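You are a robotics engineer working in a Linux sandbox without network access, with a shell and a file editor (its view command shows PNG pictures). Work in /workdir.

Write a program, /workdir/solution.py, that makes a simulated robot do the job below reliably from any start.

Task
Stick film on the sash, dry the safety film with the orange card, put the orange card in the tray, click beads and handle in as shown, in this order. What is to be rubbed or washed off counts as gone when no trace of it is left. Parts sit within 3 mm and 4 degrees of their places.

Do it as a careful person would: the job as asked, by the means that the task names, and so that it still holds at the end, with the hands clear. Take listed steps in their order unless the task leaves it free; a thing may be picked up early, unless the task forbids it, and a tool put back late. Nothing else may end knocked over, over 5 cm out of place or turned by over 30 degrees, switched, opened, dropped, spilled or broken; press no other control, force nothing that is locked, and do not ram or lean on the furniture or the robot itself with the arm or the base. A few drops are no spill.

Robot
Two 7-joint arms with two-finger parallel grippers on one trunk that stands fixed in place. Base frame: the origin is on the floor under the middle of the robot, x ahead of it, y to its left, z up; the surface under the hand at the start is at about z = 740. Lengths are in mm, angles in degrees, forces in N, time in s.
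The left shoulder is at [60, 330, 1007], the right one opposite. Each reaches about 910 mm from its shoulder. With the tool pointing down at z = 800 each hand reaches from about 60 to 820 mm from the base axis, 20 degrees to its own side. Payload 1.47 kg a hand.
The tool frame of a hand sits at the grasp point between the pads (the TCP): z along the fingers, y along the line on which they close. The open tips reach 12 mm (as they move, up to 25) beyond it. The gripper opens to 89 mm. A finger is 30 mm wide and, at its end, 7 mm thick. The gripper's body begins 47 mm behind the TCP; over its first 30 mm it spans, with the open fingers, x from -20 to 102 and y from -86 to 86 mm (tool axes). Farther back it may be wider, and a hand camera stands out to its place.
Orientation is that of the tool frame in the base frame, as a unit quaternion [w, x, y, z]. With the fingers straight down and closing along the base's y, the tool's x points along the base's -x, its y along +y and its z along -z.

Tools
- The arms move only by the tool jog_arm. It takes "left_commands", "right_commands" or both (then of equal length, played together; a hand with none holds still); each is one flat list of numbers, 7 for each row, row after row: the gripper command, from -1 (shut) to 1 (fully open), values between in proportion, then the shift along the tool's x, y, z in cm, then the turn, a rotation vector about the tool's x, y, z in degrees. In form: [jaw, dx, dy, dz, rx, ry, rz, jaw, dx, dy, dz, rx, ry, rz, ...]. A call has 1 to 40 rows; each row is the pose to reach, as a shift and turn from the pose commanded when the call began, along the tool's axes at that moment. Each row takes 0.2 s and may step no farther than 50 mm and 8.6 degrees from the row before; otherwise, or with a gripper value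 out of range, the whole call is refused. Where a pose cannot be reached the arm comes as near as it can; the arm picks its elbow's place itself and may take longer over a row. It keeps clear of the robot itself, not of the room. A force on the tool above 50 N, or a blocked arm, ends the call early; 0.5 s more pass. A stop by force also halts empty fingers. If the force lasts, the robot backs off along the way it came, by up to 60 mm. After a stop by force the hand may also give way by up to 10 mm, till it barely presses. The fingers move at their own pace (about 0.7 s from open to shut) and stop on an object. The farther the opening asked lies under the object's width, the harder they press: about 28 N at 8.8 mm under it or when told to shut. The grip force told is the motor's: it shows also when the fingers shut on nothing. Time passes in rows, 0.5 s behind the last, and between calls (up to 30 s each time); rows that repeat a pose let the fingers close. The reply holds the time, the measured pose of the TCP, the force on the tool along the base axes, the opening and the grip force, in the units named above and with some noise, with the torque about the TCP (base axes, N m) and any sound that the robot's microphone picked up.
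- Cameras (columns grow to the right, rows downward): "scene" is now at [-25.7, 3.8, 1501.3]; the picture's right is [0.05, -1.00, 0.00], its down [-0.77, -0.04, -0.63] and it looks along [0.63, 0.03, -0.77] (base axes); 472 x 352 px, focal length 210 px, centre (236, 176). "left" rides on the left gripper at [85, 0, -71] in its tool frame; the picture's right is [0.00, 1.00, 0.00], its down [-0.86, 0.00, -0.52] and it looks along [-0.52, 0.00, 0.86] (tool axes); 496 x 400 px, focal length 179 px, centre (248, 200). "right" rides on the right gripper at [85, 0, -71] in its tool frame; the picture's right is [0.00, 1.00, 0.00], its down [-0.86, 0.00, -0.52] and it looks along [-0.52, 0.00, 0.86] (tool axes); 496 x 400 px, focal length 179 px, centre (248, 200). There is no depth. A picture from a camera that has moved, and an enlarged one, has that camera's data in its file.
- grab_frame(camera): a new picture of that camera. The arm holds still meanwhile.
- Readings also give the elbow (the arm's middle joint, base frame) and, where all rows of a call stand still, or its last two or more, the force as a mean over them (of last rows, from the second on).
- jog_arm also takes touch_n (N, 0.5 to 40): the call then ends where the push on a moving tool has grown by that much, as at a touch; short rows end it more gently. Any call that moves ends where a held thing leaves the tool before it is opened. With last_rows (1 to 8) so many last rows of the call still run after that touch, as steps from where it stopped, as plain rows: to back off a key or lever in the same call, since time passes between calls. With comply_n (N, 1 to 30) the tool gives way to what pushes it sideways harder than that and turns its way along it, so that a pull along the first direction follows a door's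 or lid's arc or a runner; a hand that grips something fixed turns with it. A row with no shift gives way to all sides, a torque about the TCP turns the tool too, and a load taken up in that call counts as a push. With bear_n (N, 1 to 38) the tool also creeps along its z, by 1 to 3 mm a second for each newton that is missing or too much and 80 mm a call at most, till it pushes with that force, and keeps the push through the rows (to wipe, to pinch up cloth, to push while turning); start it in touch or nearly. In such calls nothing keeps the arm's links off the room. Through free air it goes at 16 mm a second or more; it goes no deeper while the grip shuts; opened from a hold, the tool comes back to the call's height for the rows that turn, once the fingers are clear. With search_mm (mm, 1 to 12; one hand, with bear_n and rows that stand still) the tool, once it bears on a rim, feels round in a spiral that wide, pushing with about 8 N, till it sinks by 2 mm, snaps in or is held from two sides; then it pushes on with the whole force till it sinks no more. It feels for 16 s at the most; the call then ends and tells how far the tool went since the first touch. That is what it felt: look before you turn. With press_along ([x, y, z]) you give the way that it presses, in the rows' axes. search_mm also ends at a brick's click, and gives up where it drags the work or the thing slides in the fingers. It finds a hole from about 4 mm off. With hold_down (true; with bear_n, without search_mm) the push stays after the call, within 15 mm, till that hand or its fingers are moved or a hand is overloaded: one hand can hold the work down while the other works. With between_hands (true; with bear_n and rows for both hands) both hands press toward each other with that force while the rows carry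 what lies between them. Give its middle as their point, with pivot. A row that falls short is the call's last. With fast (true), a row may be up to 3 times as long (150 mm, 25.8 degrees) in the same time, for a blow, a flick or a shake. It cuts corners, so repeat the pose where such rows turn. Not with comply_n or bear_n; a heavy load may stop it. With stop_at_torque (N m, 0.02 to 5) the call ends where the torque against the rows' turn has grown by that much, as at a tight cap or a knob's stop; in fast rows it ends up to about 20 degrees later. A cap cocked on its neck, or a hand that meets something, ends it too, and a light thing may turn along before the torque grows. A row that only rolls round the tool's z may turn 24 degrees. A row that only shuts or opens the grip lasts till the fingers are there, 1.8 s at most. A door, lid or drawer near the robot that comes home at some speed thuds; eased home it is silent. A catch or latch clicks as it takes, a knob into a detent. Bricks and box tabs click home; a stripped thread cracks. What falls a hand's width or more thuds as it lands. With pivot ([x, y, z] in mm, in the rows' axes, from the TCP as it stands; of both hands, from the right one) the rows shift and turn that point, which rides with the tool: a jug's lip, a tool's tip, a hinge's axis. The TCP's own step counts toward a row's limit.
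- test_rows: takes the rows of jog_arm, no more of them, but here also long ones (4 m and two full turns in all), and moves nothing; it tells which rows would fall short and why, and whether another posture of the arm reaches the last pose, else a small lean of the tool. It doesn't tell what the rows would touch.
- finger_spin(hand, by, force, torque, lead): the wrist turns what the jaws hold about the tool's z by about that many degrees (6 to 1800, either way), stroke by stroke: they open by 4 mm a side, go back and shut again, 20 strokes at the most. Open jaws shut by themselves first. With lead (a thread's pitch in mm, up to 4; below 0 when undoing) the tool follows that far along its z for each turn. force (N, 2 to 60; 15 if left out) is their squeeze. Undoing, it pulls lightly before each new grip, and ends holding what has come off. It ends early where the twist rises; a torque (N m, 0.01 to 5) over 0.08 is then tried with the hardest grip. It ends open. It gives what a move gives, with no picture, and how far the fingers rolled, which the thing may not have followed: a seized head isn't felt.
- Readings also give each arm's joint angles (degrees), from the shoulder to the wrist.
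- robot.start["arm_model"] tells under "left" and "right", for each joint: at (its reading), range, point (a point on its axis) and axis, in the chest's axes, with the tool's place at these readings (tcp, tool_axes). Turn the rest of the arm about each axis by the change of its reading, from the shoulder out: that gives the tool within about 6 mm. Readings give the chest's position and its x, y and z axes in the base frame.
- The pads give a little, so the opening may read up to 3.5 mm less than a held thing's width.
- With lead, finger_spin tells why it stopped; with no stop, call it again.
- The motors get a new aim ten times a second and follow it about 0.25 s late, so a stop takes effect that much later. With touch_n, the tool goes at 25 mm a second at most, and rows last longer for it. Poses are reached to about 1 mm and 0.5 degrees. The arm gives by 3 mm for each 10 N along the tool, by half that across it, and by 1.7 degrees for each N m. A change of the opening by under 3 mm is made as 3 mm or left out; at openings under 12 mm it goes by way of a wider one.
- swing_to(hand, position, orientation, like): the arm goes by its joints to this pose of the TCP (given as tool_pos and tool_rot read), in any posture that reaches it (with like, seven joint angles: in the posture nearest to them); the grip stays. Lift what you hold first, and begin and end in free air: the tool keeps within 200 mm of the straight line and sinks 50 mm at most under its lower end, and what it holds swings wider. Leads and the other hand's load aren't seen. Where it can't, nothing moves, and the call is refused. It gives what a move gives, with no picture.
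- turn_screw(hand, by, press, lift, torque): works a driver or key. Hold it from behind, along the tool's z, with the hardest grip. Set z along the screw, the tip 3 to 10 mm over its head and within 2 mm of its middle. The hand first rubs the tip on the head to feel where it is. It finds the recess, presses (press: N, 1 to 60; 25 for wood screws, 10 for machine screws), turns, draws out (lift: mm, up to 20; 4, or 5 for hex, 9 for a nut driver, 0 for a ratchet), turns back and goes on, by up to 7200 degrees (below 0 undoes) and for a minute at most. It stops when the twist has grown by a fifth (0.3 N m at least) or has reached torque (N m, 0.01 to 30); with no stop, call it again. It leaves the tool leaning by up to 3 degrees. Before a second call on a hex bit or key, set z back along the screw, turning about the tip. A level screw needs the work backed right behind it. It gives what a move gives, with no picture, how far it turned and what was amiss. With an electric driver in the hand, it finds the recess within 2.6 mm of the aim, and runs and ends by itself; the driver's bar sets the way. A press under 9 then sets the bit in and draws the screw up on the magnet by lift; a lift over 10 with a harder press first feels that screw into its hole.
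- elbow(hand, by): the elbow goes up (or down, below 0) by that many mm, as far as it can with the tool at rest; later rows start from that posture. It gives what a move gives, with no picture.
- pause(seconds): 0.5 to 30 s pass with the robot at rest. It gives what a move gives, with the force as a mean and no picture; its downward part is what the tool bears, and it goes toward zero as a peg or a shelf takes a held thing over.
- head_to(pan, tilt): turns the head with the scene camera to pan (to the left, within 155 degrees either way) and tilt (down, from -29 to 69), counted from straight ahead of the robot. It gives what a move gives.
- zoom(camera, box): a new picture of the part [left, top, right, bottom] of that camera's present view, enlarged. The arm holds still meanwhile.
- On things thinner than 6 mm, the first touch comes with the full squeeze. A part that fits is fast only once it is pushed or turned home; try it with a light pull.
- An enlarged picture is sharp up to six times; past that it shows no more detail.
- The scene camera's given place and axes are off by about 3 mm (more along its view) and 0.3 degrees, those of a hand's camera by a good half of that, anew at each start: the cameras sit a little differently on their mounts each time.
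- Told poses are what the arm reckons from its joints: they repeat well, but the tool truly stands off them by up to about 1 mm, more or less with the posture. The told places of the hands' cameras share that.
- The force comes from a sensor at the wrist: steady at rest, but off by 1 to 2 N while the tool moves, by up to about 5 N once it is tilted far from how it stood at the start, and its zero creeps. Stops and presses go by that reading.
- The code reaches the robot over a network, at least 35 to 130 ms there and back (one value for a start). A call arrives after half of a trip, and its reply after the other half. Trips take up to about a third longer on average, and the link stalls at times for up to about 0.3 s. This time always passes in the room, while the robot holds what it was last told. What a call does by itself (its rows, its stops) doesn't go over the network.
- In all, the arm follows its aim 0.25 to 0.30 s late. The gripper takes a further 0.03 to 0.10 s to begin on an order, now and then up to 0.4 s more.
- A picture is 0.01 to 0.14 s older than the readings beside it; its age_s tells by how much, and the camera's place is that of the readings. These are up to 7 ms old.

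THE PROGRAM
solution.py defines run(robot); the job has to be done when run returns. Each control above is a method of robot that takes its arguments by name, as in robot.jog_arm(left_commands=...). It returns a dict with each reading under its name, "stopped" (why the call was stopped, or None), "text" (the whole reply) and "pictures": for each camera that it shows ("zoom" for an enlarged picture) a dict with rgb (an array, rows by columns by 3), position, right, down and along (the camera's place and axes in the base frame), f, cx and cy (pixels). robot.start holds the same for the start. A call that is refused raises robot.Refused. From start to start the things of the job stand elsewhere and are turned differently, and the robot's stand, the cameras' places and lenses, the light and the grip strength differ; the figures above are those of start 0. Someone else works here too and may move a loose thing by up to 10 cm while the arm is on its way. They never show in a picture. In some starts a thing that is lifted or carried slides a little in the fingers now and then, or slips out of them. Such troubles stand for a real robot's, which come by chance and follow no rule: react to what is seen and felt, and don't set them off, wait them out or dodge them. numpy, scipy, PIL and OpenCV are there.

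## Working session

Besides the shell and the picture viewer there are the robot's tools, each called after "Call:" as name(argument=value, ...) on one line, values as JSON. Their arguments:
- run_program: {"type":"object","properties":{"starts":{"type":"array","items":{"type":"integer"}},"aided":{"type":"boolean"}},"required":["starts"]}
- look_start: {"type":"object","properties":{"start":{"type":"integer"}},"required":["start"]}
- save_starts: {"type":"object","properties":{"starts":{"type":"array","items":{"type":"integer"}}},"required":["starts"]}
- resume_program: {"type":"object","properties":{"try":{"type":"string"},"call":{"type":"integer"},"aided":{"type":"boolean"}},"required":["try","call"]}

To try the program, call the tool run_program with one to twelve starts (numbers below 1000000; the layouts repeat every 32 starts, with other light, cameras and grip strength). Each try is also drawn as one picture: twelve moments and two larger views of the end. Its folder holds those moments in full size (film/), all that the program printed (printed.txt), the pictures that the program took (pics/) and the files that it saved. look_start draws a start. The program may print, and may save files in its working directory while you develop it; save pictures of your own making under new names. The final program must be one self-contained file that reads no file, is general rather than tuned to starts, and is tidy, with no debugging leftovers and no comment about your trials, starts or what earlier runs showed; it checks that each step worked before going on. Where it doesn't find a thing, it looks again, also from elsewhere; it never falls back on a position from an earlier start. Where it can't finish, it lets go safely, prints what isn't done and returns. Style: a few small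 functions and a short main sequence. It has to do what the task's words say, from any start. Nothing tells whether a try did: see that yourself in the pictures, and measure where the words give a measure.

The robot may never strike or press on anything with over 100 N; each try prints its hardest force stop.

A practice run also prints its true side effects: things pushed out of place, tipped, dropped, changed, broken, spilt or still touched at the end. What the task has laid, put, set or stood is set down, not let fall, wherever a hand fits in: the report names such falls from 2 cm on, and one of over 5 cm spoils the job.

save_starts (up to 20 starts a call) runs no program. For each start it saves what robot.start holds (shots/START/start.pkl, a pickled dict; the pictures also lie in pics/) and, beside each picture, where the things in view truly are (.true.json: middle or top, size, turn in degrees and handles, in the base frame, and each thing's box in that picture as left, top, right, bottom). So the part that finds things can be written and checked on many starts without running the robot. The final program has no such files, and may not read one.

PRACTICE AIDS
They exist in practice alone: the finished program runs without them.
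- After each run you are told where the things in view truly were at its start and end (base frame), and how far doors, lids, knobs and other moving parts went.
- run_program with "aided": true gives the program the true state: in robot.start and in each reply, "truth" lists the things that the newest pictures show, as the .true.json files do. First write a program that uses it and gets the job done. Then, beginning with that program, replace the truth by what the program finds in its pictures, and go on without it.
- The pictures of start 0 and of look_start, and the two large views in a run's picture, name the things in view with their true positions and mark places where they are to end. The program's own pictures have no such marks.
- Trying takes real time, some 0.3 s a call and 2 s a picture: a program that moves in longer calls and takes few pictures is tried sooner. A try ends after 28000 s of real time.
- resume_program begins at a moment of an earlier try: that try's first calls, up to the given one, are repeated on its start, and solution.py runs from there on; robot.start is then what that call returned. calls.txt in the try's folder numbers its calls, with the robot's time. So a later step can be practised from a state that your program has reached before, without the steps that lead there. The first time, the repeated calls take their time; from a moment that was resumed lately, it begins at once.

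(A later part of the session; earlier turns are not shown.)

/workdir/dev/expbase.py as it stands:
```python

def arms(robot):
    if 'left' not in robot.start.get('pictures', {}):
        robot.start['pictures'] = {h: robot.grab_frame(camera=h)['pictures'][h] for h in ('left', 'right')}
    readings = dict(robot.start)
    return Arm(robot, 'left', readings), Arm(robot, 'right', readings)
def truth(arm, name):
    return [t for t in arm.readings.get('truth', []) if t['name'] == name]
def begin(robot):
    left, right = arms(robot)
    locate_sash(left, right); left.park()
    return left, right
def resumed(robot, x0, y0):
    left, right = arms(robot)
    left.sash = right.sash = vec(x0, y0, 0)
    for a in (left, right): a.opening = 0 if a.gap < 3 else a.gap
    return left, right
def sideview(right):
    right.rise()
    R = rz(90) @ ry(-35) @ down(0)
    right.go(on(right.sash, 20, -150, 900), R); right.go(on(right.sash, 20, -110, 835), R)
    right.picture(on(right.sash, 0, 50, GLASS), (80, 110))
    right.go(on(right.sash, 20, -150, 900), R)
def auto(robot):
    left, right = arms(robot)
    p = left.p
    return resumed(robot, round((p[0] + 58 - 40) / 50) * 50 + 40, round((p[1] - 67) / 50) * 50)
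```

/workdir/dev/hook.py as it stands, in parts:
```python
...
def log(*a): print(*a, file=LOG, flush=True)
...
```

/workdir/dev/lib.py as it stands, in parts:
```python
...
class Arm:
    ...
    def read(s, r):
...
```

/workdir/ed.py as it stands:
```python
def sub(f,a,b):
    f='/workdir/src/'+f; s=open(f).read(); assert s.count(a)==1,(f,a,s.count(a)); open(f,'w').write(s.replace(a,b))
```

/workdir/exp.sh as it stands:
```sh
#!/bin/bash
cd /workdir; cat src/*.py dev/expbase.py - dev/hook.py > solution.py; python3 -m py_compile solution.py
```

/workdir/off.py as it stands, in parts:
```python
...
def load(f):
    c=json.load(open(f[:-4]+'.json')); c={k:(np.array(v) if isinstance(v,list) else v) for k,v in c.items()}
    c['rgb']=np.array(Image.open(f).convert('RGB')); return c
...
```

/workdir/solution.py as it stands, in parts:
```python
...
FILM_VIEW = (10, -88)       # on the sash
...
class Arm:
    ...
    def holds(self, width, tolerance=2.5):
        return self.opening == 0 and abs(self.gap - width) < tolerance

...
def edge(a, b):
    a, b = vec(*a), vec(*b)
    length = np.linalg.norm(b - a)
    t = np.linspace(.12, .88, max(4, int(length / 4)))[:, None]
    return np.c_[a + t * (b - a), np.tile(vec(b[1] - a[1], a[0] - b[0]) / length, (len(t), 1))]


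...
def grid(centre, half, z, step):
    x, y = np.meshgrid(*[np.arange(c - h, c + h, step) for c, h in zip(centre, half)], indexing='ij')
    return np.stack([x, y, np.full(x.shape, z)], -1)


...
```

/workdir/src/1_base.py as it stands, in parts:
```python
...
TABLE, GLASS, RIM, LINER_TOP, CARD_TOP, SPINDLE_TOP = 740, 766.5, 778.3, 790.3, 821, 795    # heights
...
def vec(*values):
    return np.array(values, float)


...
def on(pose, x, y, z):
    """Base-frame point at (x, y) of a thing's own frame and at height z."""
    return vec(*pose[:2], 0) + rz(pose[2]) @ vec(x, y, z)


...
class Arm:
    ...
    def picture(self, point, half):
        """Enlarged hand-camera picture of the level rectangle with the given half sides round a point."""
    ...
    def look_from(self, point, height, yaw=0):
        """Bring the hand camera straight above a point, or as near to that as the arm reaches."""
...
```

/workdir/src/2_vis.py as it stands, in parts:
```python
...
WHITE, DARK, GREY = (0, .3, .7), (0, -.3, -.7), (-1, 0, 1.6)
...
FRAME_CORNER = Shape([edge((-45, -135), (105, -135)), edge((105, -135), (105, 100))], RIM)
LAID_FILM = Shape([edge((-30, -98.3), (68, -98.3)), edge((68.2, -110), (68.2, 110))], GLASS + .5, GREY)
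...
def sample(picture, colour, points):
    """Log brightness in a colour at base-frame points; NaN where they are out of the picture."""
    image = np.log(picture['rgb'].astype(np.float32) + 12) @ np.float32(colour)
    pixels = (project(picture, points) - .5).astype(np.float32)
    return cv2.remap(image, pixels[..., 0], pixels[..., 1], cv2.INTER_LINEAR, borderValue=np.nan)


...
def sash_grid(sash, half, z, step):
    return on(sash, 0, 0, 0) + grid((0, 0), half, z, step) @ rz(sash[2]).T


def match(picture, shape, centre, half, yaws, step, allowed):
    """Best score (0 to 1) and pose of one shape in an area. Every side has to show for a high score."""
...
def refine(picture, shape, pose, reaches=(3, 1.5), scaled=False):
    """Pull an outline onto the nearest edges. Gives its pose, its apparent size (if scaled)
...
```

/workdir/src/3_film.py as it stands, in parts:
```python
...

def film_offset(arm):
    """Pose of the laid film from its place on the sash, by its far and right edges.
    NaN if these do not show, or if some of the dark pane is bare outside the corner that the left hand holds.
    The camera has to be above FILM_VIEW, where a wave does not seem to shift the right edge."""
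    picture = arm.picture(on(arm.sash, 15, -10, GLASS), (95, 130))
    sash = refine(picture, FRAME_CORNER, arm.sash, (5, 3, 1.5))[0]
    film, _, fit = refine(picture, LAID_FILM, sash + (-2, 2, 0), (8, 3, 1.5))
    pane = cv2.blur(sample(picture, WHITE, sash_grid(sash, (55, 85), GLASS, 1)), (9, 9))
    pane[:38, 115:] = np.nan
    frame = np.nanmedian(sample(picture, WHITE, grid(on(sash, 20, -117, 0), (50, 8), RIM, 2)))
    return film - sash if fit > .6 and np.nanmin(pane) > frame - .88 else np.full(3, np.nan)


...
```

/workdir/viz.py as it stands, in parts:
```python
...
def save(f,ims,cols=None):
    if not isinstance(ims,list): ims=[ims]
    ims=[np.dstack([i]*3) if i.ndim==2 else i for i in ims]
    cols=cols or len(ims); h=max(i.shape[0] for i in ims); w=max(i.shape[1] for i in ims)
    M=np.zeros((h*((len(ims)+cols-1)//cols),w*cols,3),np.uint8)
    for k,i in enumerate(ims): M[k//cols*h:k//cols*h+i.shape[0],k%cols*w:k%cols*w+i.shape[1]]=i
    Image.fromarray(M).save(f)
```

View /workdir/tmp/m.png

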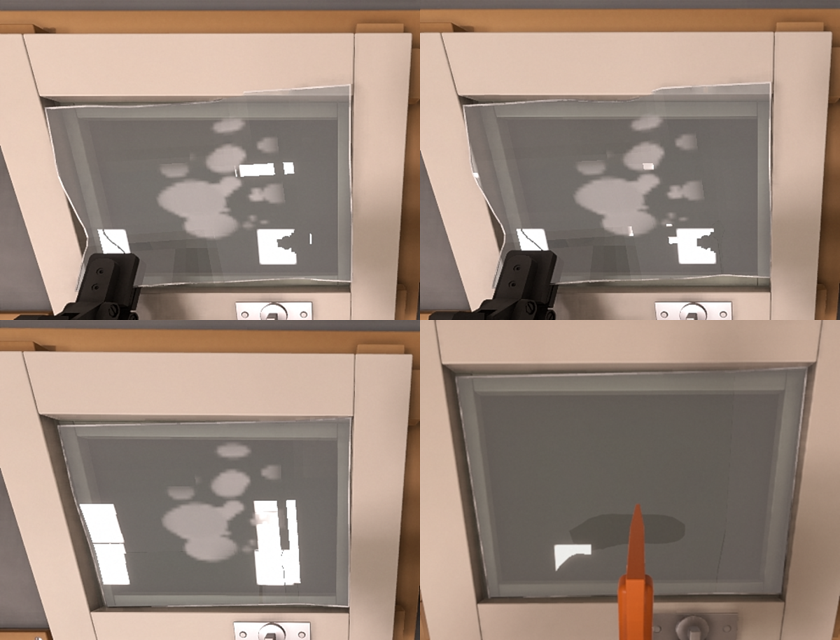

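```bash
cd /workdir && python3 - <<'E'
import glob,json,re,numpy as np,cv2,warnings
from PIL import Image
exec(open('src/1_base.py').read()); exec(open('src/2_vis.py').read())
out=[]
for d in sorted(glob.glob('runs/06[5-8]*')+glob.glob('runs/079*')+glob.glob('runs/08[012346]*')):
    try: T=open(d+'/log.txt').read()
    except: continue
    L=T.split('\n')
    Z=[l for l in L if re.match(r'\d+ t\d+ . \S*picture ',l)]
    fs=sorted(glob.glob(d+'/pics/*zoom.png'))
    ms=re.findall(r'refine \[ *(\S+) +(\S+) +(\S+?) *\].*\n.*refine.*\n.*FILM_OFFSET(.*)',T)
    idx=[i for i,l in enumerate(Z) if 'film_offset' in l]
    if len(fs)!=len(Z): continue
    for k,(i,m) in enumerate(zip(idx,ms)):
        c={k:np.array(v) for k,v in json.load(open(fs[i][:-4]+'.json')).items()}; c['rgb']=np.array(Image.open(fs[i]).convert('RGB'))
        sash=vec(*map(float,m[:3]))
        rim=cv2.blur(sample(c,WHITE,sash_grid(sash,(100,125),RIM,1)),(9,1))
        far=(rim[172:174].mean(0)-rim[186:192].mean(0))[30:200]
        rim=cv2.blur(sample(c,WHITE,sash_grid(sash,(100,125),RIM,1)),(1,9))
        rt=(rim[:,21:23].mean(1)-rim[:,5:11].mean(1))[70:165]
        out.append((round(float(np.nanmin(far)),2),round(float(np.nanmin(rt)),2),d[5:],k,m[3]))
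A=np.array([o[:2] for o in out]); print(len(A)); print(np.percentile(A,[0,2,5,10,50,95,100],axis=0).round(2).T)
for o in sorted(out)[:14]: print(*o)
print()
for o in sorted(out,key=lambda o:o[1])[:6]: print(*o)
d='runs/086_start230'; L=open(d+'/log.txt').read().split('\n')
Z=[l for l in L if re.match(r'\d+ t\d+ . \S*picture ',l)]; fs=sorted(glob.glob(d+'/pics/*zoom.png'))
idx=[i for i,l in enumerate(Z) if 'sash_view' in l]
W=Image.new('RGB',(1200,330))
for k,i in enumerate([idx[0],idx[len(idx)//2],idx[-1]]): W.paste(Image.open(fs[i]).convert('RGB').resize((400,330)),(400*k,0))
W.save('tmp/m.png')
E
```

```text
247
[[-0.29 -0.2  -0.08 -0.02  0.   -0.    0.02]
 [  nan   nan   nan   nan   nan   nan   nan]]
-0.29 nan 068_start168 0  [-0.35 -0.76 -0.5 ]
-0.28 nan 068_start168 1  [ 0.09 -0.84 -0.24]
-0.26 nan 083_start168 0  [ 0.04 -0.32 -0.37]
-0.21 nan 086_start205 2  [ 1.87 -0.06  0.4 ]
-0.21 nan 086_start205 3  [ 1.84 -0.08  0.39]
-0.2 nan 083_start161 9  [ 0.85 -0.12 -0.61]
-0.18 nan 086_start205 1  [ 1.95 -0.07  0.41]
-0.18 nan 086_start205 5  [1.89 0.23 0.34]
-0.17 nan 086_start205 0  [2.07 0.07 0.23]
-0.17 nan 086_start205 4  [ 1.83 -0.08  0.36]
-0.13 nan 067_start97 1  [ 0.66 -0.37 -0.46]
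-0.11 nan 067_start97 0  [ 0.99 -0.27 -0.56]
-0.08 nan 067_start97 2  [ 0.83 -0.25 -0.42]
-0.07 nan 067_start134 0  [ 1.01 -0.79  0.08]

-0.01 nan 067_start130 0  [-0.79 -0.43 -0.89]
-0.01 nan 067_start130 1  [-0.69 -0.39 -0.98]
-0.01 nan 067_start130 2  [-0.73 -0.42 -0.96]
-0.01 nan 067_start130 3  [-0.16 -0.37 -0.66]
-0.01 nan 067_start130 4  [-0.07 -0.37 -0.58]
0.0 nan 067_start133 0  [nan nan nan]<stdin>:21: RuntimeWarning: All-NaN slice encountered
```

```bash
cd /workdir && cp tmp/m.png tmp/m1.png && python3 - <<'E'
import glob,json,re,numpy as np,cv2
from PIL import Image
exec(open('src/1_base.py').read()); exec(open('src/2_vis.py').read())
rows=[]
for d,k in (('086_start230',0),('086_start230',1),('068_start168',0),('086_start205',2)):
    d='runs/'+d; T=open(d+'/log.txt').read(); L=T.split('\n')
    Z=[l for l in L if re.match(r'\d+ t\d+ . \S*picture ',l)]; fs=sorted(glob.glob(d+'/pics/*zoom.png'))
    m=re.findall(r'refine \[ *(\S+) +(\S+) +(\S+?) *\].*\n.*refine(.*)\n.*FILM_OFFSET(.*)',T)[k]; print(m)
    i=[i for i,l in enumerate(Z) if 'film_offset' in l][k]
    c={k:np.array(v) for k,v in json.load(open(fs[i][:-4]+'.json')).items()}; c['rgb']=np.array(Image.open(fs[i]).convert('RGB'))
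    sash=vec(*map(float,m[:3]))
    v=sample(c,WHITE,sash_grid(sash,(95,120),RIM,.2))[750:950][::-1,::-1]
    print(np.round(np.nanmean(v[:,900:1050],1)[::-1][75:150:5],2))
    rows.append(np.clip((np.nan_to_num(v)-np.nanmedian(v[:60]))*500+200,0,255).astype('uint8')[50:170])
a=Image.fromarray(np.vstack(rows)).convert('RGB'); b=Image.open('tmp/m1.png')
W=Image.new('RGB',(1200,a.height+b.height)); W.paste(a,(0,0)); W.paste(b,(0,a.height)); W.save('tmp/m.png')
E
```

```text
('590.63', '0.41', '0.02', ' [591.15  -1.37   1.28] 1.0 0.72', ' [ 0.52 -1.78  1.26]')
[5.19 5.31 5.27 5.24 5.25 5.25 5.26 5.27 5.27 5.27 5.27 5.27 5.27 5.27
 5.27]
('590.56', '0.37', '0.02', ' [591.3   -0.32  -0.53] 1.0 0.77', ' [ 0.74 -0.69 -0.55]')
[5.07 5.08 5.29 5.22 5.19 5.2  5.21 5.22 5.23 5.23 5.23 5.23 5.23 5.23
 5.23]
('639.28', '-99.79', '0.36', ' [ 638.92 -100.54   -0.14] 1.0 0.95', ' [-0.35 -0.76 -0.5 ]')
[4.47 4.62 4.65 5.   5.07 5.05 5.05 5.05 5.05 5.05 5.05 5.05 5.05 5.05
 5.05]
('640.49', '-150.22', '-0.11', ' [ 642.35 -150.29    0.29] 1.0 0.91', ' [ 1.87 -0.06  0.4 ]')
[4.8  4.82 4.93 5.29 5.24 5.24 5.24 5.24 5.24 5.24 5.24 5.24 5.24 5.24
 5.24]
```

View /workdir/tmp/m.png

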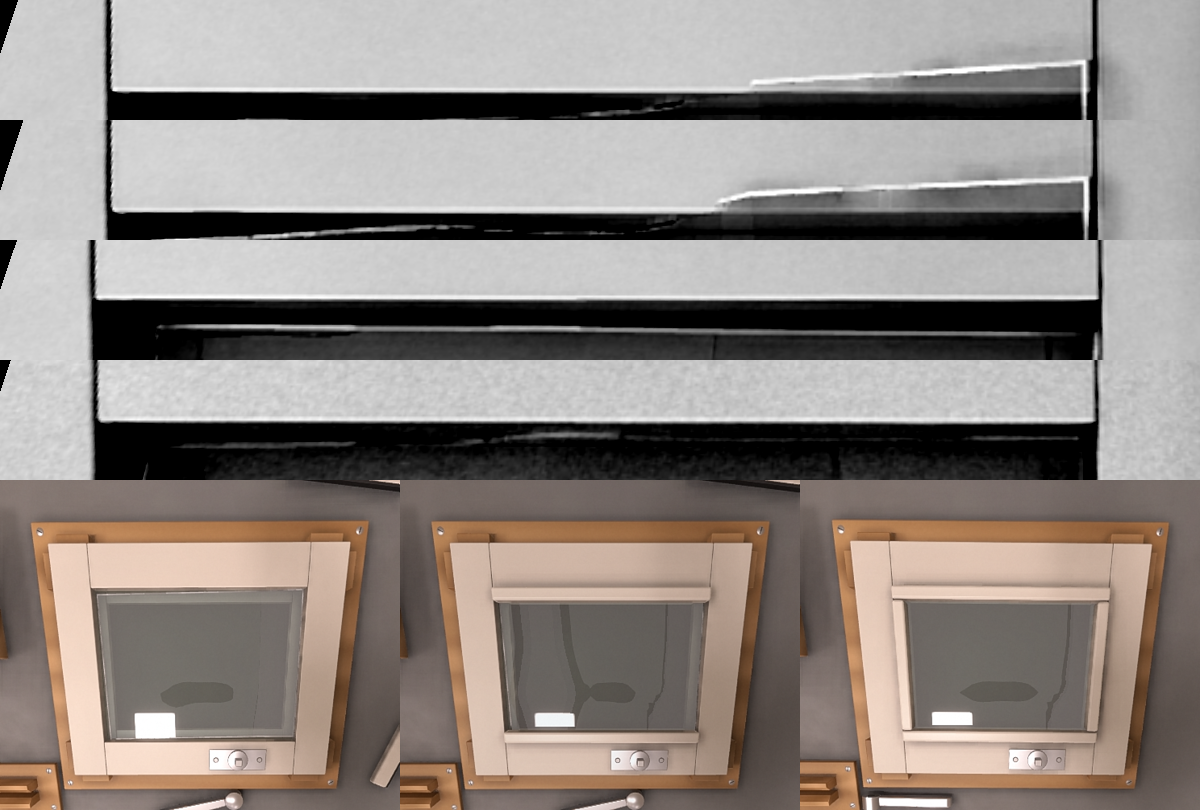

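```bash
cd /workdir && python3 - <<'E'
import glob,json,re,numpy as np,cv2,warnings
from PIL import Image
exec(open('src/1_base.py').read()); exec(open('src/2_vis.py').read())
out=[]
for d in sorted(glob.glob('runs/06[5-8]*')+glob.glob('runs/079*')+glob.glob('runs/08[012346]*')):
    try: T=open(d+'/log.txt').read()
    except: continue
    L=T.split('\n')
    Z=[l for l in L if re.match(r'\d+ t\d+ . \S*picture ',l)]
    fs=sorted(glob.glob(d+'/pics/*zoom.png'))
    ms=re.findall(r'refine \[ *(\S+) +(\S+) +(\S+?) *\].*\n.*refine.* (\S+)\n.*FILM_OFFSET(.*)',T)
    idx=[i for i,l in enumerate(Z) if 'film_offset' in l]
    if len(fs)!=len(Z): continue
    for k,(i,m) in enumerate(zip(idx,ms)):
        c={k:np.array(v) for k,v in json.load(open(fs[i][:-4]+'.json')).items()}; c['rgb']=np.array(Image.open(fs[i]).convert('RGB'))
        sash=vec(*map(float,m[:3]))
        rim=cv2.blur(sample(c,WHITE,sash_grid(vec(*on(sash,80,0,0)[:2],sash[2]),(6,92),RIM,.5)),(31,1))
        out.append((round(float(np.ptp(rim,axis=0).max()),3),float(m[3]),d[5:],k,'final' if 'stick' in Z[i] else '',m[4]))
A=np.array([o[:2] for o in out]); print(len(A)); print(np.percentile(A,[0,2,5,10,50,90,95,100],axis=0).round(3).T)
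for o in sorted(out)[::-1][:10]: print(*o)
print()
for o in sorted(out,key=lambda o:o[1])[:14]: print(*o)
E
```

```text
247
[[0.007 0.008 0.008 0.009 0.014 0.022 0.025 0.154]
 [0.56  0.72  0.75  0.8   0.97  1.    1.    1.   ]]
0.154 0.67 083_start161 9   [ 0.85 -0.12 -0.61]
0.066 0.76 086_start200 0   [ 0.39 -0.13 -0.4 ]
0.055 0.77 086_start230 1   [ 0.74 -0.69 -0.55]
0.042 0.99 068_start168 1 final  [ 0.09 -0.84 -0.24]
0.042 0.72 086_start230 0   [ 0.52 -1.78  1.26]
0.039 0.59 083_start161 8   [nan nan nan]
0.035 0.95 068_start168 0   [-0.35 -0.76 -0.5 ]
0.03 0.56 083_start170 0   [nan nan nan]
0.029 1.0 068_start171 1 final  [-0.24 -0.45 -0.46]
0.028 1.0 083_start168 0   [ 0.04 -0.32 -0.37]

0.03 0.56 083_start170 0   [nan nan nan]
0.039 0.59 083_start161 8   [nan nan nan]
0.154 0.67 083_start161 9   [ 0.85 -0.12 -0.61]
0.021 0.7 083_start170 23   [ 1.92 -0.71  0.05]
0.021 0.72 083_start170 18   [ 2.16 -0.64 -0.43]
0.022 0.72 083_start170 22   [ 2.2  -0.55 -0.19]
0.042 0.72 086_start230 0   [ 0.52 -1.78  1.26]
0.025 0.73 068_start170 8   [-1.02  3.31 -0.64]
0.02 0.73 083_start170 17   [ 2.23 -0.08 -0.36]
0.019 0.73 083_start170 19   [ 2.23 -0.32 -0.32]
0.021 0.73 083_start170 21   [ 2.26 -0.42 -0.34]
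0.016 0.75 067_start140 5   [ 1.25 -1.48  0.85]
0.021 0.75 083_start170 1   [ 2.36  1.25 -0.08]
0.022 0.75 083_start170 20   [ 2.23 -0.37 -0.28]
```

```bash
cd /workdir && python3 - <<'E'
import glob,json,re,numpy as np,cv2,warnings
from PIL import Image
exec(open('src/1_base.py').read()); exec(open('src/2_vis.py').read())
out=[]
for d in sorted(glob.glob('runs/06[5-8]*')+glob.glob('runs/079*')+glob.glob('runs/08[012346]*')):
    try: T=open(d+'/log.txt').read()
    except: continue
    L=T.split('\n')
    Z=[l for l in L if re.match(r'\d+ t\d+ . \S*picture ',l)]
    fs=sorted(glob.glob(d+'/pics/*zoom.png'))
    ms=re.findall(r'refine \[ *(\S+) +(\S+) +(\S+?) *\].*\n.*refine.* (\S+)\n.*FILM_OFFSET(.*)',T)
    idx=[i for i,l in enumerate(Z) if 'film_offset' in l]
    if len(fs)!=len(Z): continue
    for k,(i,m) in enumerate(zip(idx,ms)):
        c={k:np.array(v) for k,v in json.load(open(fs[i][:-4]+'.json')).items()}; c['rgb']=np.array(Image.open(fs[i]).convert('RGB'))
        sash=vec(*map(float,m[:3]))
        rim=cv2.blur(sample(c,WHITE,sash_grid(sash,(86,92),RIM,.5))[-23:],(25,1))
        s=np.ptp(rim,axis=0)
        pane=cv2.blur(sample(c,WHITE,sash_grid(sash,(55,85),GLASS,1)),(9,9)); pane[:38,115:]=np.nan
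        out.append((round(float(s.max()-np.median(s)),3),round(float(s.max()),3),round(float(np.nanmin(pane)-np.median(rim)),2),float(m[3]),d[5:],k))
A=np.array([o[:3] for o in out]); print(np.percentile(A,[0,2,5,10,50,90,95,100],axis=0).round(3).T)
for o in sorted(out)[::-1][:9]: print(*o)
print(sorted(A[:,2])[:12])
E
```

```text
[[ 0.002  0.003  0.003  0.003  0.006  0.011  0.013  0.102]
 [ 0.007  0.008  0.009  0.009  0.014  0.024  0.026  0.124]
 [-1.22  -0.791 -0.75  -0.74  -0.71  -0.58  -0.56  -0.54 ]]
0.102 0.124 -0.71 0.67 083_start161 9
0.051 0.064 -0.74 0.76 086_start200 0
0.047 0.053 -0.76 0.77 086_start230 1
0.036 0.042 -0.76 0.72 086_start230 0
0.024 0.039 -0.7 0.59 083_start161 8
0.02 0.033 -0.62 0.56 083_start170 0
0.015 0.028 -0.69 0.84 068_start170 9
0.014 0.021 -0.68 1.0 083_start168 0
0.013 0.028 -0.71 0.87 068_start167 0
[np.float64(-1.22), np.float64(-1.18), np.float64(-1.17), np.float64(-1.16), np.float64(-1.15), np.float64(-0.76), np.float64(-0.76), np.float64(-0.76), np.float64(-0.76), np.float64(-0.76), np.float64(-0.76), np.float64(-0.75)]
```

```bash
cd /workdir && python3 - <<'E'
from ed import sub
sub('3_film.py', '''def film_offset(arm):
    """Pose of the laid film from its place on the sash, by its far and right edges.
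    NaN if these do not show, or if some of the dark pane is bare outside the corner that the left hand holds.
    The camera has to be above FILM_VIEW, where a wave does not seem to shift the right edge."""
''', '''def film_covers_pane(picture, sash):
    """Tell whether no edge of the film lies across the far rim, and none of the dark pane is bare
    outside the corner that the left hand holds."""
    rim = cv2.blur(sample(picture, WHITE, sash_grid(sash, (86, 92), RIM, .5))[-23:], (25, 1))
    streaks = np.ptp(rim, axis=0)
    pane = cv2.blur(sample(picture, WHITE, sash_grid(sash, (55, 85), GLASS, 1)), (9, 9))
    pane[:38, 115:] = np.nan
    return streaks.max() - np.median(streaks) < .03 and np.nanmin(pane) > np.median(rim) - .95


def film_offset(arm):
    """Pose of the laid film from its place on the sash, by its far and right edges; NaN if it lies badly.
    The camera has to be above FILM_VIEW, where a wave does not seem to shift the right edge."""
''')
sub('3_film.py', '''    pane = cv2.blur(sample(picture, WHITE, sash_grid(sash, (55, 85), GLASS, 1)), (9, 9))
    pane[:38, 115:] = np.nan
    frame = np.nanmedian(sample(picture, WHITE, grid(on(sash, 20, -117, 0), (50, 8), RIM, 2)))
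    return film - sash if fit > .6 and np.nanmin(pane) > frame - .88 else np.full(3, np.nan)
''', '''    return film - sash if fit > .6 and film_covers_pane(picture, sash) else np.full(3, np.nan)
''')
E
./build.sh && awk 'length>120' solution.py; grep -n "open(\|truth\|import" solution.py; rm -rf tmp/src_ctx9 && cp -r src tmp/src_ctx9; wc -l solution.py
```

```text
6:import cv2
7:import numpy as np
8:from scipy.ndimage import gaussian_filter1d
9:from scipy.spatial.transform import Rotation
1011 solution.py
```

Call:
run_program(starts=[16,17,18,19,20,21,22,23,24,25])

```text
start 16: the program ran to its end; ended at 734 s after 476 calls; force stops 0; side effects: none; picture: runs/087_start16/film.png
truly, at the start (base frame, mm): safety film middle [694.0, 210.0, 790.0], turned -90.0 degrees; orange card middle [513.0, 135.0, 785.0], turned -90.0 degrees; tray top [515.0, 275.0, 744.0], turned -87.0 degrees; long bead middle [795.0, -298.0, 750.0], turned -99.0 degrees; short bead middle [487.0, -213.0, 745.0], turned -10.0 degrees; long bead middle [737.0, -389.0, 745.0], turned 95.0 degrees; short bead middle [586.0, -429.0, 745.0], turned -12.0 degrees; sash handle middle [463.0, -43.0, 749.0], turned -51.0 degrees; drip tray middle [515.0, 275.0, 751.0], turned -87.0 degrees; small sash middle [640.0, -100.0, 773.0], turned -90.0 degrees
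truly, at the end (base frame, mm): safety film middle [641.0, -101.0, 767.0], turned -89.0 degrees; orange card middle [514.0, 251.0, 747.0], turned -177.0 degrees; tray top [515.0, 275.0, 744.0], turned -87.0 degrees; long bead middle [576.0, -100.0, 777.0], turned -90.0 degrees; short bead middle [641.0, -194.0, 777.0], turned -90.0 degrees; long bead middle [705.0, -100.0, 777.0], turned -90.0 degrees; short bead middle [641.0, -6.0, 777.0], turned -90.0 degrees; sash handle middle [553.0, -98.0, 794.0], turned -91.0 degrees; drip tray middle [515.0, 275.0, 751.0], turned -87.0 degrees
Done.

start 17: the program ran to its end; ended at 680 s after 446 calls; force stops 0; side effects: none; picture: runs/087_start17/film.png
truly, at the start (base frame, mm): safety film middle [694.0, 210.0, 790.0], turned -90.0 degrees; orange card middle [513.0, 135.0, 785.0], turned -90.0 degrees; tray top [557.0, 284.0, 744.0], turned -102.0 degrees; long bead middle [726.0, -482.0, 745.0], turned -80.0 degrees; short bead middle [835.0, -431.0, 745.0], turned 3.0 degrees; long bead middle [585.0, -559.0, 745.0], turned -34.0 degrees; short bead middle [466.0, -148.0, 745.0], turned -148.0 degrees; sash handle middle [522.0, -396.0, 749.0], turned -74.0 degrees; small sash middle [640.0, -100.0, 773.0], turned -90.0 degrees; drip tray middle [557.0, 284.0, 751.0], turned -102.0 degrees
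truly, at the end (base frame, mm): safety film middle [641.0, -100.0, 767.0], turned -90.0 degrees; orange card middle [551.0, 262.0, 747.0], turned 168.0 degrees; tray top [557.0, 284.0, 744.0], turned -102.0 degrees; long bead middle [576.0, -100.0, 777.0], turned -90.0 degrees; short bead middle [640.0, -194.0, 777.0], turned 90.0 degrees; long bead middle [705.0, -100.0, 777.0], turned -90.0 degrees; short bead middle [640.0, -6.0, 777.0], turned -90.0 degrees; sash handle middle [552.0, -98.0, 794.0], turned -90.0 degrees; drip tray middle [557.0, 284.0, 751.0], turned -102.0 degrees
At 258 s: the bead is not between the fingers.
Done.

start 18: the program ran to its end; ended at 678 s after 454 calls; force stops 0; side effects: none; picture: runs/087_start18/film.png
truly, at the start (base frame, mm): safety film middle [644.0, 310.0, 790.0], turned -90.0 degrees; orange card middle [463.0, 235.0, 785.0], turned -90.0 degrees; tray top [486.0, 418.0, 744.0], turned -82.0 degrees; long bead middle [733.0, -377.0, 745.0], turned 70.0 degrees; short bead middle [522.0, -260.0, 745.0], turned -100.0 degrees; long bead middle [529.0, -458.0, 745.0], turned 101.0 degrees; short bead middle [606.0, -364.0, 745.0], turned 24.0 degrees; sash handle middle [421.0, -128.0, 749.0], turned -109.0 degrees; small sash middle [590.0, 0.0, 773.0], turned -90.0 degrees
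truly, at the end (base frame, mm): safety film middle [590.0, -2.0, 767.0], turned -90.0 degrees; orange card middle [489.0, 395.0, 747.0], turned -173.0 degrees; tray top [486.0, 418.0, 744.0], turned -82.0 degrees; long bead middle [654.0, 0.0, 777.0], turned -90.0 degrees; short bead middle [590.0, 94.0, 777.0], turned -90.0 degrees; long bead middle [525.0, 0.0, 777.0], turned -90.0 degrees; short bead middle [590.0, -94.0, 777.0], turned 90.0 degrees; sash handle middle [500.0, 2.0, 794.0], turned -89.0 degrees; drip tray middle [486.0, 418.0, 751.0], turned -82.0 degrees
Done.

start 19: the program ran to its end; ended at 790 s after 492 calls; force stops 0; side effects: none; picture: runs/087_start19/film.png
truly, at the start (base frame, mm): safety film middle [644.0, 260.0, 790.0], turned -90.0 degrees; orange card middle [463.0, 185.0, 785.0], turned -90.0 degrees; tray top [468.0, 368.0, 744.0], turned -80.0 degrees; long bead middle [603.0, -401.0, 745.0], turned 70.0 degrees; short bead middle [868.0, -298.0, 745.0], turned 80.0 degrees; long bead middle [805.0, -380.0, 745.0], turned 169.0 degrees; short bead middle [441.0, -265.0, 745.0], turned -37.0 degrees; sash handle middle [479.0, -385.0, 749.0], turned 66.0 degrees; drip tray middle [468.0, 368.0, 751.0], turned -80.0 degrees; small sash middle [590.0, -50.0, 773.0], turned -90.0 degrees
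truly, at the end (base frame, mm): safety film middle [589.0, -51.0, 767.0], turned -90.0 degrees; orange card middle [471.0, 345.0, 747.0], turned -170.0 degrees; tray top [468.0, 368.0, 744.0], turned -80.0 degrees; long bead middle [654.0, -50.0, 777.0], turned -90.0 degrees; short bead middle [590.0, -144.0, 777.0], turned -90.0 degrees; long bead middle [526.0, -50.0, 777.0], turned 90.0 degrees; short bead middle [590.0, 44.0, 777.0], turned -90.0 degrees; sash handle middle [501.0, -48.0, 794.0], turned -90.0 degrees; drip tray middle [468.0, 368.0, 751.0], turned -80.0 degrees
At 724 s: the handle did not click in.
Done.

start 20: the program ran to its end; ended at 634 s after 405 calls; force stops 0; side effects: none; picture: runs/087_start20/film.png
truly, at the start (base frame, mm): safety film middle [644.0, 260.0, 790.0], turned -90.0 degrees; orange card middle [463.0, 185.0, 785.0], turned -90.0 degrees; tray top [495.0, 362.0, 744.0], turned -109.0 degrees; long bead middle [767.0, -206.0, 745.0], turned -87.0 degrees; short bead middle [438.0, -277.0, 745.0], turned -60.0 degrees; long bead middle [536.0, -474.0, 745.0], turned -33.0 degrees; short bead middle [535.0, -277.0, 745.0], turned -3.0 degrees; sash handle middle [658.0, -300.0, 749.0], turned 33.0 degrees; drip tray middle [495.0, 362.0, 751.0], turned -109.0 degrees; small sash middle [590.0, -50.0, 773.0], turned -90.0 degrees
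truly, at the end (base frame, mm): safety film middle [590.0, -51.0, 767.0], turned -90.0 degrees; orange card middle [486.0, 340.0, 747.0], turned 161.0 degrees; tray top [495.0, 362.0, 744.0], turned -109.0 degrees; long bead middle [526.0, -49.0, 777.0], turned 90.0 degrees; short bead middle [590.0, -143.0, 777.0], turned -90.0 degrees; long bead middle [654.0, -49.0, 777.0], turned -90.0 degrees; short bead middle [590.0, 45.0, 777.0], turned -90.0 degrees; sash handle middle [501.0, -47.0, 794.0], turned -90.0 degrees; drip tray middle [495.0, 362.0, 751.0], turned -109.0 degrees
Done.

start 21: the program ran to its end; ended at 795 s after 499 calls; force stops 0; side effects: none; picture: runs/087_start21/film.png
truly, at the start (base frame, mm): safety film middle [644.0, 360.0, 790.0], turned -90.0 degrees; orange card middle [463.0, 285.0, 785.0], turned -90.0 degrees; tray top [491.0, 481.0, 744.0], turned -85.0 degrees; long bead middle [536.0, -128.0, 745.0], turned 179.0 degrees; short bead middle [671.0, -313.0, 745.0], turned 41.0 degrees; long bead middle [773.0, -298.0, 745.0], turned 104.0 degrees; short bead middle [765.0, -53.0, 745.0], turned 163.0 degrees; sash handle middle [552.0, -259.0, 749.0], turned 118.0 degrees; drip tray middle [491.0, 481.0, 751.0], turned -85.0 degrees; small sash middle [590.0, 50.0, 773.0], turned -90.0 degrees
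truly, at the end (base frame, mm): safety film middle [592.0, 51.0, 767.0], turned -90.0 degrees; orange card middle [493.0, 457.0, 747.0], turned -175.0 degrees; tray top [491.0, 480.0, 744.0], turned -85.0 degrees; long bead middle [654.0, 50.0, 777.0], turned 90.0 degrees; short bead middle [590.0, 144.0, 777.0], turned 90.0 degrees; long bead middle [526.0, 50.0, 777.0], turned 90.0 degrees; short bead middle [590.0, -44.0, 777.0], turned -90.0 degrees; sash handle middle [501.0, 52.0, 794.0], turned -89.0 degrees; drip tray middle [491.0, 480.0, 751.0], turned -85.0 degrees
Done.

start 22: the program ran to its end; ended at 650 s after 427 calls; force stops 0; side effects: none; picture: runs/087_start22/film.png
truly, at the start (base frame, mm): safety film middle [694.0, 260.0, 790.0], turned -90.0 degrees; orange card middle [513.0, 185.0, 785.0], turned -90.0 degrees; tray top [506.0, 380.0, 744.0], turned -91.0 degrees; long bead middle [602.0, -463.0, 745.0], turned 16.0 degrees; short bead middle [459.0, -77.0, 745.0], turned -22.0 degrees; long bead middle [856.0, -390.0, 745.0], turned -179.0 degrees; short bead middle [548.0, -312.0, 745.0], turned -116.0 degrees; sash handle middle [667.0, -299.0, 749.0], turned -122.0 degrees; drip tray middle [506.0, 380.0, 751.0], turned -91.0 degrees; small sash middle [640.0, -50.0, 773.0], turned -90.0 degrees
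truly, at the end (base frame, mm): safety film middle [640.0, -51.0, 767.0], turned -90.0 degrees; orange card middle [500.0, 356.0, 747.0], turned 179.0 degrees; tray top [506.0, 380.0, 744.0], turned -91.0 degrees; long bead middle [704.0, -50.0, 777.0], turned -90.0 degrees; short bead middle [640.0, 44.0, 777.0], turned -90.0 degrees; long bead middle [576.0, -50.0, 777.0], turned 90.0 degrees; short bead middle [641.0, -144.0, 777.0], turned -90.0 degrees; sash handle middle [552.0, -48.0, 792.0], turned -90.0 degrees; drip tray middle [506.0, 380.0, 751.0], turned -91.0 degrees
At 517 s: the bead is not between the fingers.
Done.

start 23: the program ran to its end; ended at 760 s after 501 calls; force stops 0; side effects: none; picture: runs/087_start23/film.png
truly, at the start (base frame, mm): safety film middle [694.0, 360.0, 790.0], turned -90.0 degrees; orange card middle [513.0, 285.0, 785.0], turned -90.0 degrees; tray top [535.0, 438.0, 744.0], turned -85.0 degrees; long bead middle [771.0, -274.0, 745.0], turned -96.0 degrees; short bead middle [463.0, 31.0, 745.0], turned 1.0 degrees; long bead middle [813.0, -59.0, 745.0], turned -106.0 degrees; short bead middle [554.0, -165.0, 745.0], turned -65.0 degrees; sash handle middle [644.0, -267.0, 749.0], turned 118.0 degrees; drip tray middle [535.0, 438.0, 751.0], turned -85.0 degrees; small sash middle [640.0, 50.0, 773.0], turned -90.0 degrees
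truly, at the end (base frame, mm): safety film middle [641.0, 50.0, 767.0], turned -90.0 degrees; orange card middle [535.0, 413.0, 747.0], turned -175.0 degrees; tray top [535.0, 437.0, 744.0], turned -85.0 degrees; long bead middle [704.0, 50.0, 777.0], turned 90.0 degrees; short bead middle [640.0, -44.0, 777.0], turned -90.0 degrees; long bead middle [576.0, 50.0, 777.0], turned 90.0 degrees; short bead middle [640.0, 144.0, 777.0], turned -90.0 degrees; sash handle middle [551.0, 52.0, 794.0], turned -90.0 degrees; drip tray middle [535.0, 437.0, 751.0], turned -85.0 degrees
At 586 s: the left hand missed the part.
At 635 s: stopped (right hand): the held thing left the tool; the commanded pose is now the measured one.
Done.

start 24: the program ran to its end; ended at 631 s after 422 calls; force stops 0; side effects: none; picture: runs/087_start24/film.png
truly, at the start (base frame, mm): safety film middle [594.0, 260.0, 790.0], turned -90.0 degrees; orange card middle [413.0, 185.0, 785.0], turned -90.0 degrees; tray top [460.0, 341.0, 744.0], turned -82.0 degrees; long bead middle [522.0, -464.0, 745.0], turned 128.0 degrees; short bead middle [484.0, -287.0, 745.0], turned 88.0 degrees; long bead middle [711.0, -348.0, 745.0], turned -15.0 degrees; short bead middle [527.0, -334.0, 750.0], turned -95.0 degrees; sash handle middle [382.0, -262.0, 749.0], turned 104.0 degrees; drip tray middle [460.0, 341.0, 751.0], turned -82.0 degrees; small sash middle [540.0, -50.0, 773.0], turned -90.0 degrees
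truly, at the end (base frame, mm): safety film middle [540.0, -52.0, 767.0], turned -90.0 degrees; orange card middle [462.0, 318.0, 747.0], turned -172.0 degrees; tray top [460.0, 341.0, 744.0], turned -82.0 degrees; long bead middle [604.0, -50.0, 777.0], turned 90.0 degrees; short bead middle [540.0, 44.0, 777.0], turned 90.0 degrees; long bead middle [475.0, -50.0, 777.0], turned 90.0 degrees; short bead middle [540.0, -145.0, 777.0], turned -90.0 degrees; sash handle middle [451.0, -48.0, 794.0], turned -90.0 degrees; drip tray middle [460.0, 341.0, 751.0], turned -82.0 degrees
Done.

start 25: the program ran to its end; ended at 234 s after 147 calls; force stops 0; side effects: none; picture: runs/087_start25/film.png
truly, at the start (base frame, mm): safety film middle [744.0, 260.0, 790.0], turned -90.0 degrees; orange card middle [563.0, 185.0, 785.0], turned -90.0 degrees; tray top [583.0, 326.0, 744.0], turned -100.0 degrees; long bead middle [751.0, -385.0, 745.0], turned 86.0 degrees; short bead middle [648.0, -311.0, 745.0], turned -124.0 degrees; long bead middle [708.0, -231.0, 745.0], turned -178.0 degrees; short bead middle [633.0, -522.0, 745.0], turned -126.0 degrees; sash handle middle [527.0, -278.0, 749.0], turned -47.0 degrees; drip tray middle [583.0, 326.0, 751.0], turned -100.0 degrees; small sash middle [690.0, -50.0, 773.0], turned -90.0 degrees
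truly, at the end (base frame, mm): safety film middle [690.0, -50.0, 773.0], turned -89.0 degrees; orange card middle [563.0, 185.0, 785.0], turned -90.0 degrees; tray top [583.0, 326.0, 744.0], turned -100.0 degrees; long bead middle [751.0, -385.0, 745.0], turned 86.0 degrees; short bead middle [648.0, -311.0, 745.0], turned -124.0 degrees; long bead middle [708.0, -231.0, 745.0], turned -178.0 degrees; short bead middle [633.0, -522.0, 745.0], turned -126.0 degrees; sash handle middle [527.0, -278.0, 749.0], turned -47.0 degrees; drip tray middle [583.0, 326.0, 751.0], turned -100.0 degrees
At 180 s: the film does not lie flat.
At 219 s: the film does not lie flat.
Not done: sticking the film, drying the film, putting the card in the tray, the far long bead, the near long bead, the left short bead, the right short bead, the handle
```

```bash
cd /workdir && cp solution.py tmp/solution_087.py && ls runs/087_start25 runs/087_start25/pics | head -50 | tr '\n' ' '; sed -n '36,100p' runs/087_start25/calls.txt | cut -c1-90 | awk 'NR%1==0' | head -5; python3 - <<'E'
import glob
from PIL import Image
fs=sorted(glob.glob('runs/087_start25/pics/*zoom.png')); print(len(fs),[f[-12:-9] for f in fs])
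fs=fs[6:]
W=Image.new('RGB',(1500,400*((len(fs[-6:])+2)//3)))
for k,f in enumerate(fs[-6:]): W.paste(Image.open(f).convert('RGB').resize((500,400)),(500*(k%3),400*(k//3)))
W.save('tmp/m.png')
E
```

```text
runs/087_start25: calls.txt film film.png pics printed.txt solution.py  runs/087_start25/pics: 000_left.json 000_left.png 000_right.json 000_right.png 000_scene.json 000_scene.png 005_scene.json 005_scene.png 008_zoom.json 008_zoom.png 012_zoom.json 012_zoom.png 017_zoom.json 017_zoom.png 021_zoom.json 021_zoom.png 024_zoom.json 024_zoom.png 028_zoom.json 028_zoom.png 056_zoom.json 056_zoom.png 058_zoom.json 058_zoom.png 061_zoom.json 061_zoom.png 063_zoom.json 063_zoom.png 065_zoom.json 065_zoom.png 067_zoom.json 067_zoom.png 069_zoom.json 069_zoom.png 072_zoom.json 072_zoom.png 089_zoom.json 089_zoom.png 36 66.8 s jog_arm
37 68.6 s jog_arm
38 70.5 s jog_arm
39 72.1 s jog_arm
40 72.9 s jog_arm
15 ['008', '012', '017', '021', '024', '028', '056', '058', '061', '063', '065', '067', '069', '072', '089']
```

View /workdir/tmp/m.png

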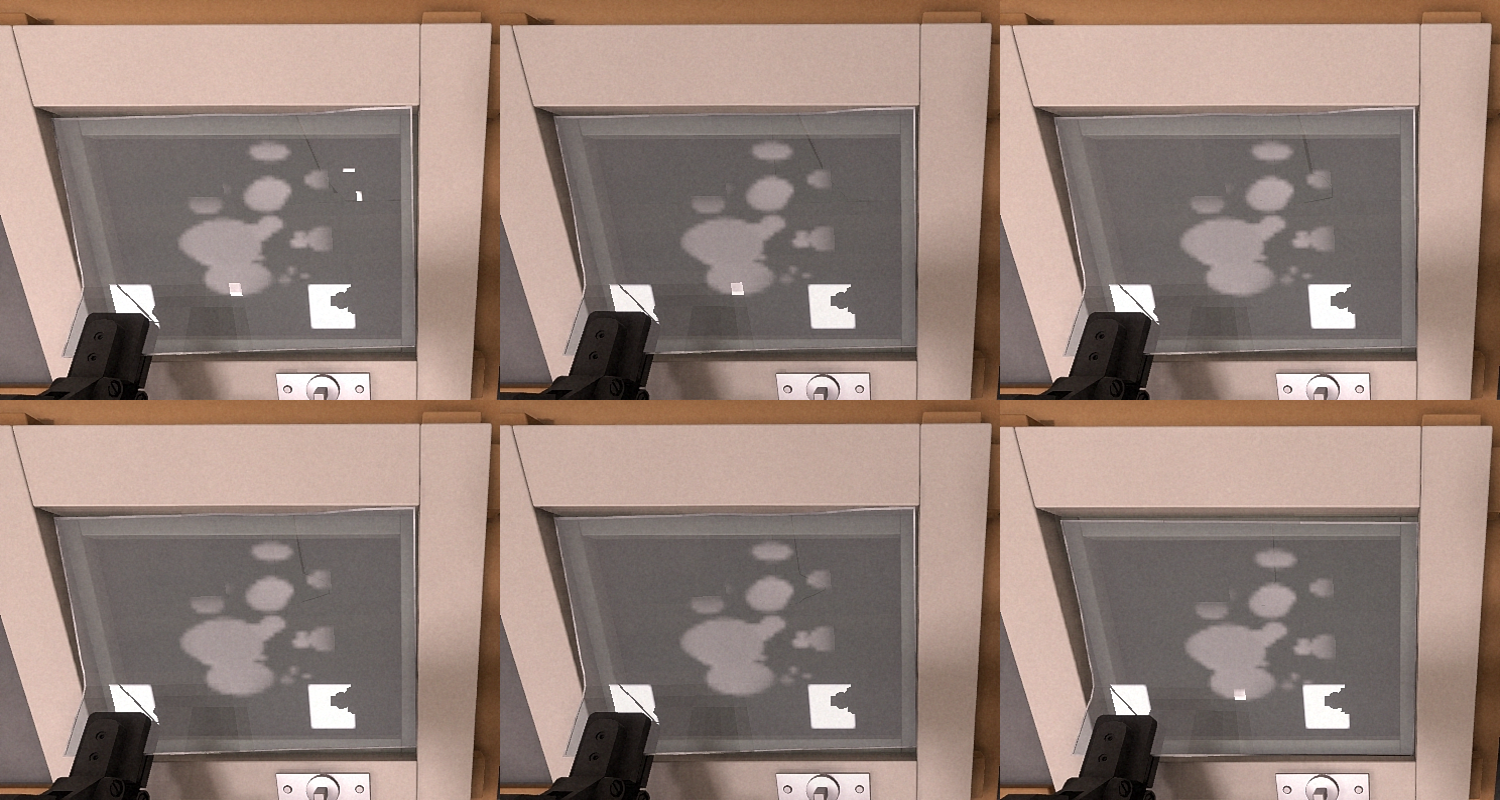

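```bash
cd /workdir && sed -n '76,150p' runs/087_start25/calls.txt | awk '{printf "%s:%s:%s ", $1,$2,substr($4,1,1)}'; echo; ls runs/087_start25/film; python3 - <<'E'
import json,numpy as np,cv2
from PIL import Image
exec(open('src/1_base.py').read()); exec(open('src/2_vis.py').read())
f='runs/087_start25/pics/089_zoom'
c={k:np.array(v) for k,v in json.load(open(f+'.json')).items()}; c['rgb']=np.array(Image.open(f+'.png').convert('RGB'))
s=refine(c,FRAME_CORNER,vec(690,-50,0),(5,3,1.5))[0]; r=refine(c,LAID_FILM,s+(-2,2,0),(8,3,1.5)); print(s,r[0]-s,r[2],c['position'])
E
```

```text
76:123.9:j 77:125.5:j 78:127.1:j 79:127.9:j 80:129.0:j 81:131.7:j 82:133.6:j 83:135.2:j 84:136.8:j 85:137.6:j 86:138.8:j 87:141.6:j 88:143.4:j 89:144.4:j 90:147.1:j 91:147.9:j 92:149.1:j 93:151.7:j 94:154.9:s 95:155.9:j 96:156.7:j 97:157.6:j 98:159.0:j 99:161.5:j 100:163.4:j 101:164.4:j 102:165.2:j 103:166.0:j 104:167.0:j 105:169.8:j 106:171.6:j 107:172.6:j 108:173.5:j 109:174.3:j 110:175.7:j 111:177.9:j 112:179.7:j 113:181.5:j 114:182.5:j 115:183.3:j 116:184.7:j 117:187.4:s 118:189.2:j 119:190.2:s 120:191.0:j 121:192.1:j 122:197.3:j 123:200.2:j 124:202.0:j 125:203.0:j 126:203.8:j 127:204.6:j 128:206.4:j 129:209.3:j 130:211.1:j 131:212.1:j 132:212.9:j 133:213.7:j 134:215.2:j 135:217.5:j 136:219.3:j 137:220.7:j 138:222.3:j 139:224.0:j 140:225.3:j 141:227.9:s 142:228.9:j 143:229.8:s 144:230.9:j 145:231.8:s 146:232.8:j 147:233.8:s 
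00_0s.png
01_16s.png
02_33s.png
03_52s.png
04_69s.png
05_85s.png
06_102s.png
07_122s.png
08_144s.png
09_173s.png
10_209s.png
11_234s.png
[ 6.90896744e+02 -4.87827615e+01  2.31727490e-01] [-1.45093399 -0.43221972 -0.45123942] 1.0 [ 699.3 -136.1 1016.6]
```

View /workdir/runs/087_start25/film.png

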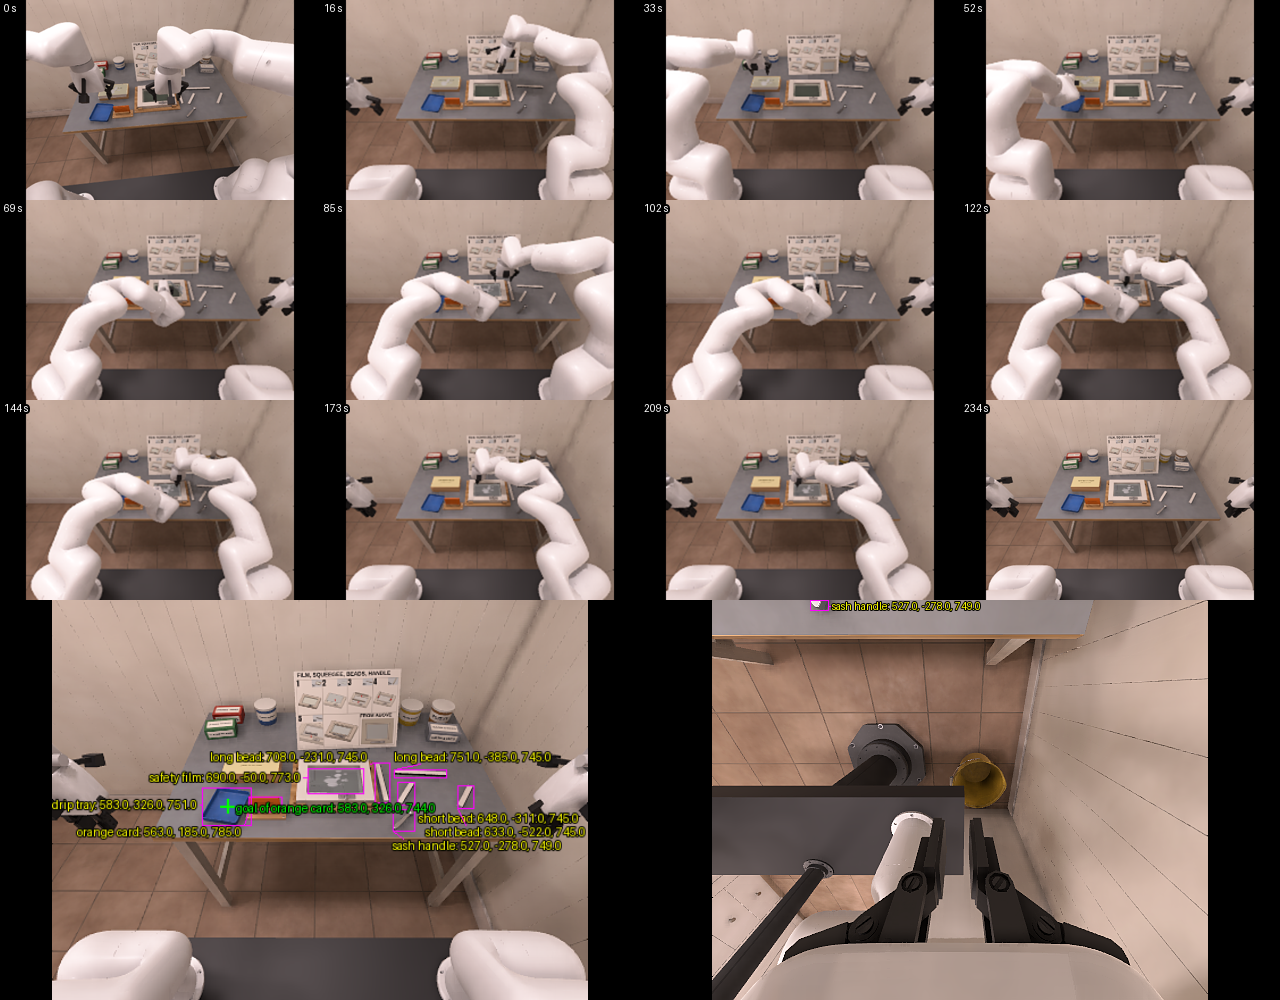

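```bash
cd /workdir && ./exp.sh <<'E'
def run(robot):
    left, right = resumed(robot, 690, -50)
    right.look_from(on(right.sash, *FILM_VIEW, GLASS), 250)
    print(film_offset(right))
    right.look_from(on(right.sash, -20, 40, GLASS), 200)
    right.picture(on(right.sash, -20, 40, GLASS), (70, 80))
E
```

```text
(no output)
```

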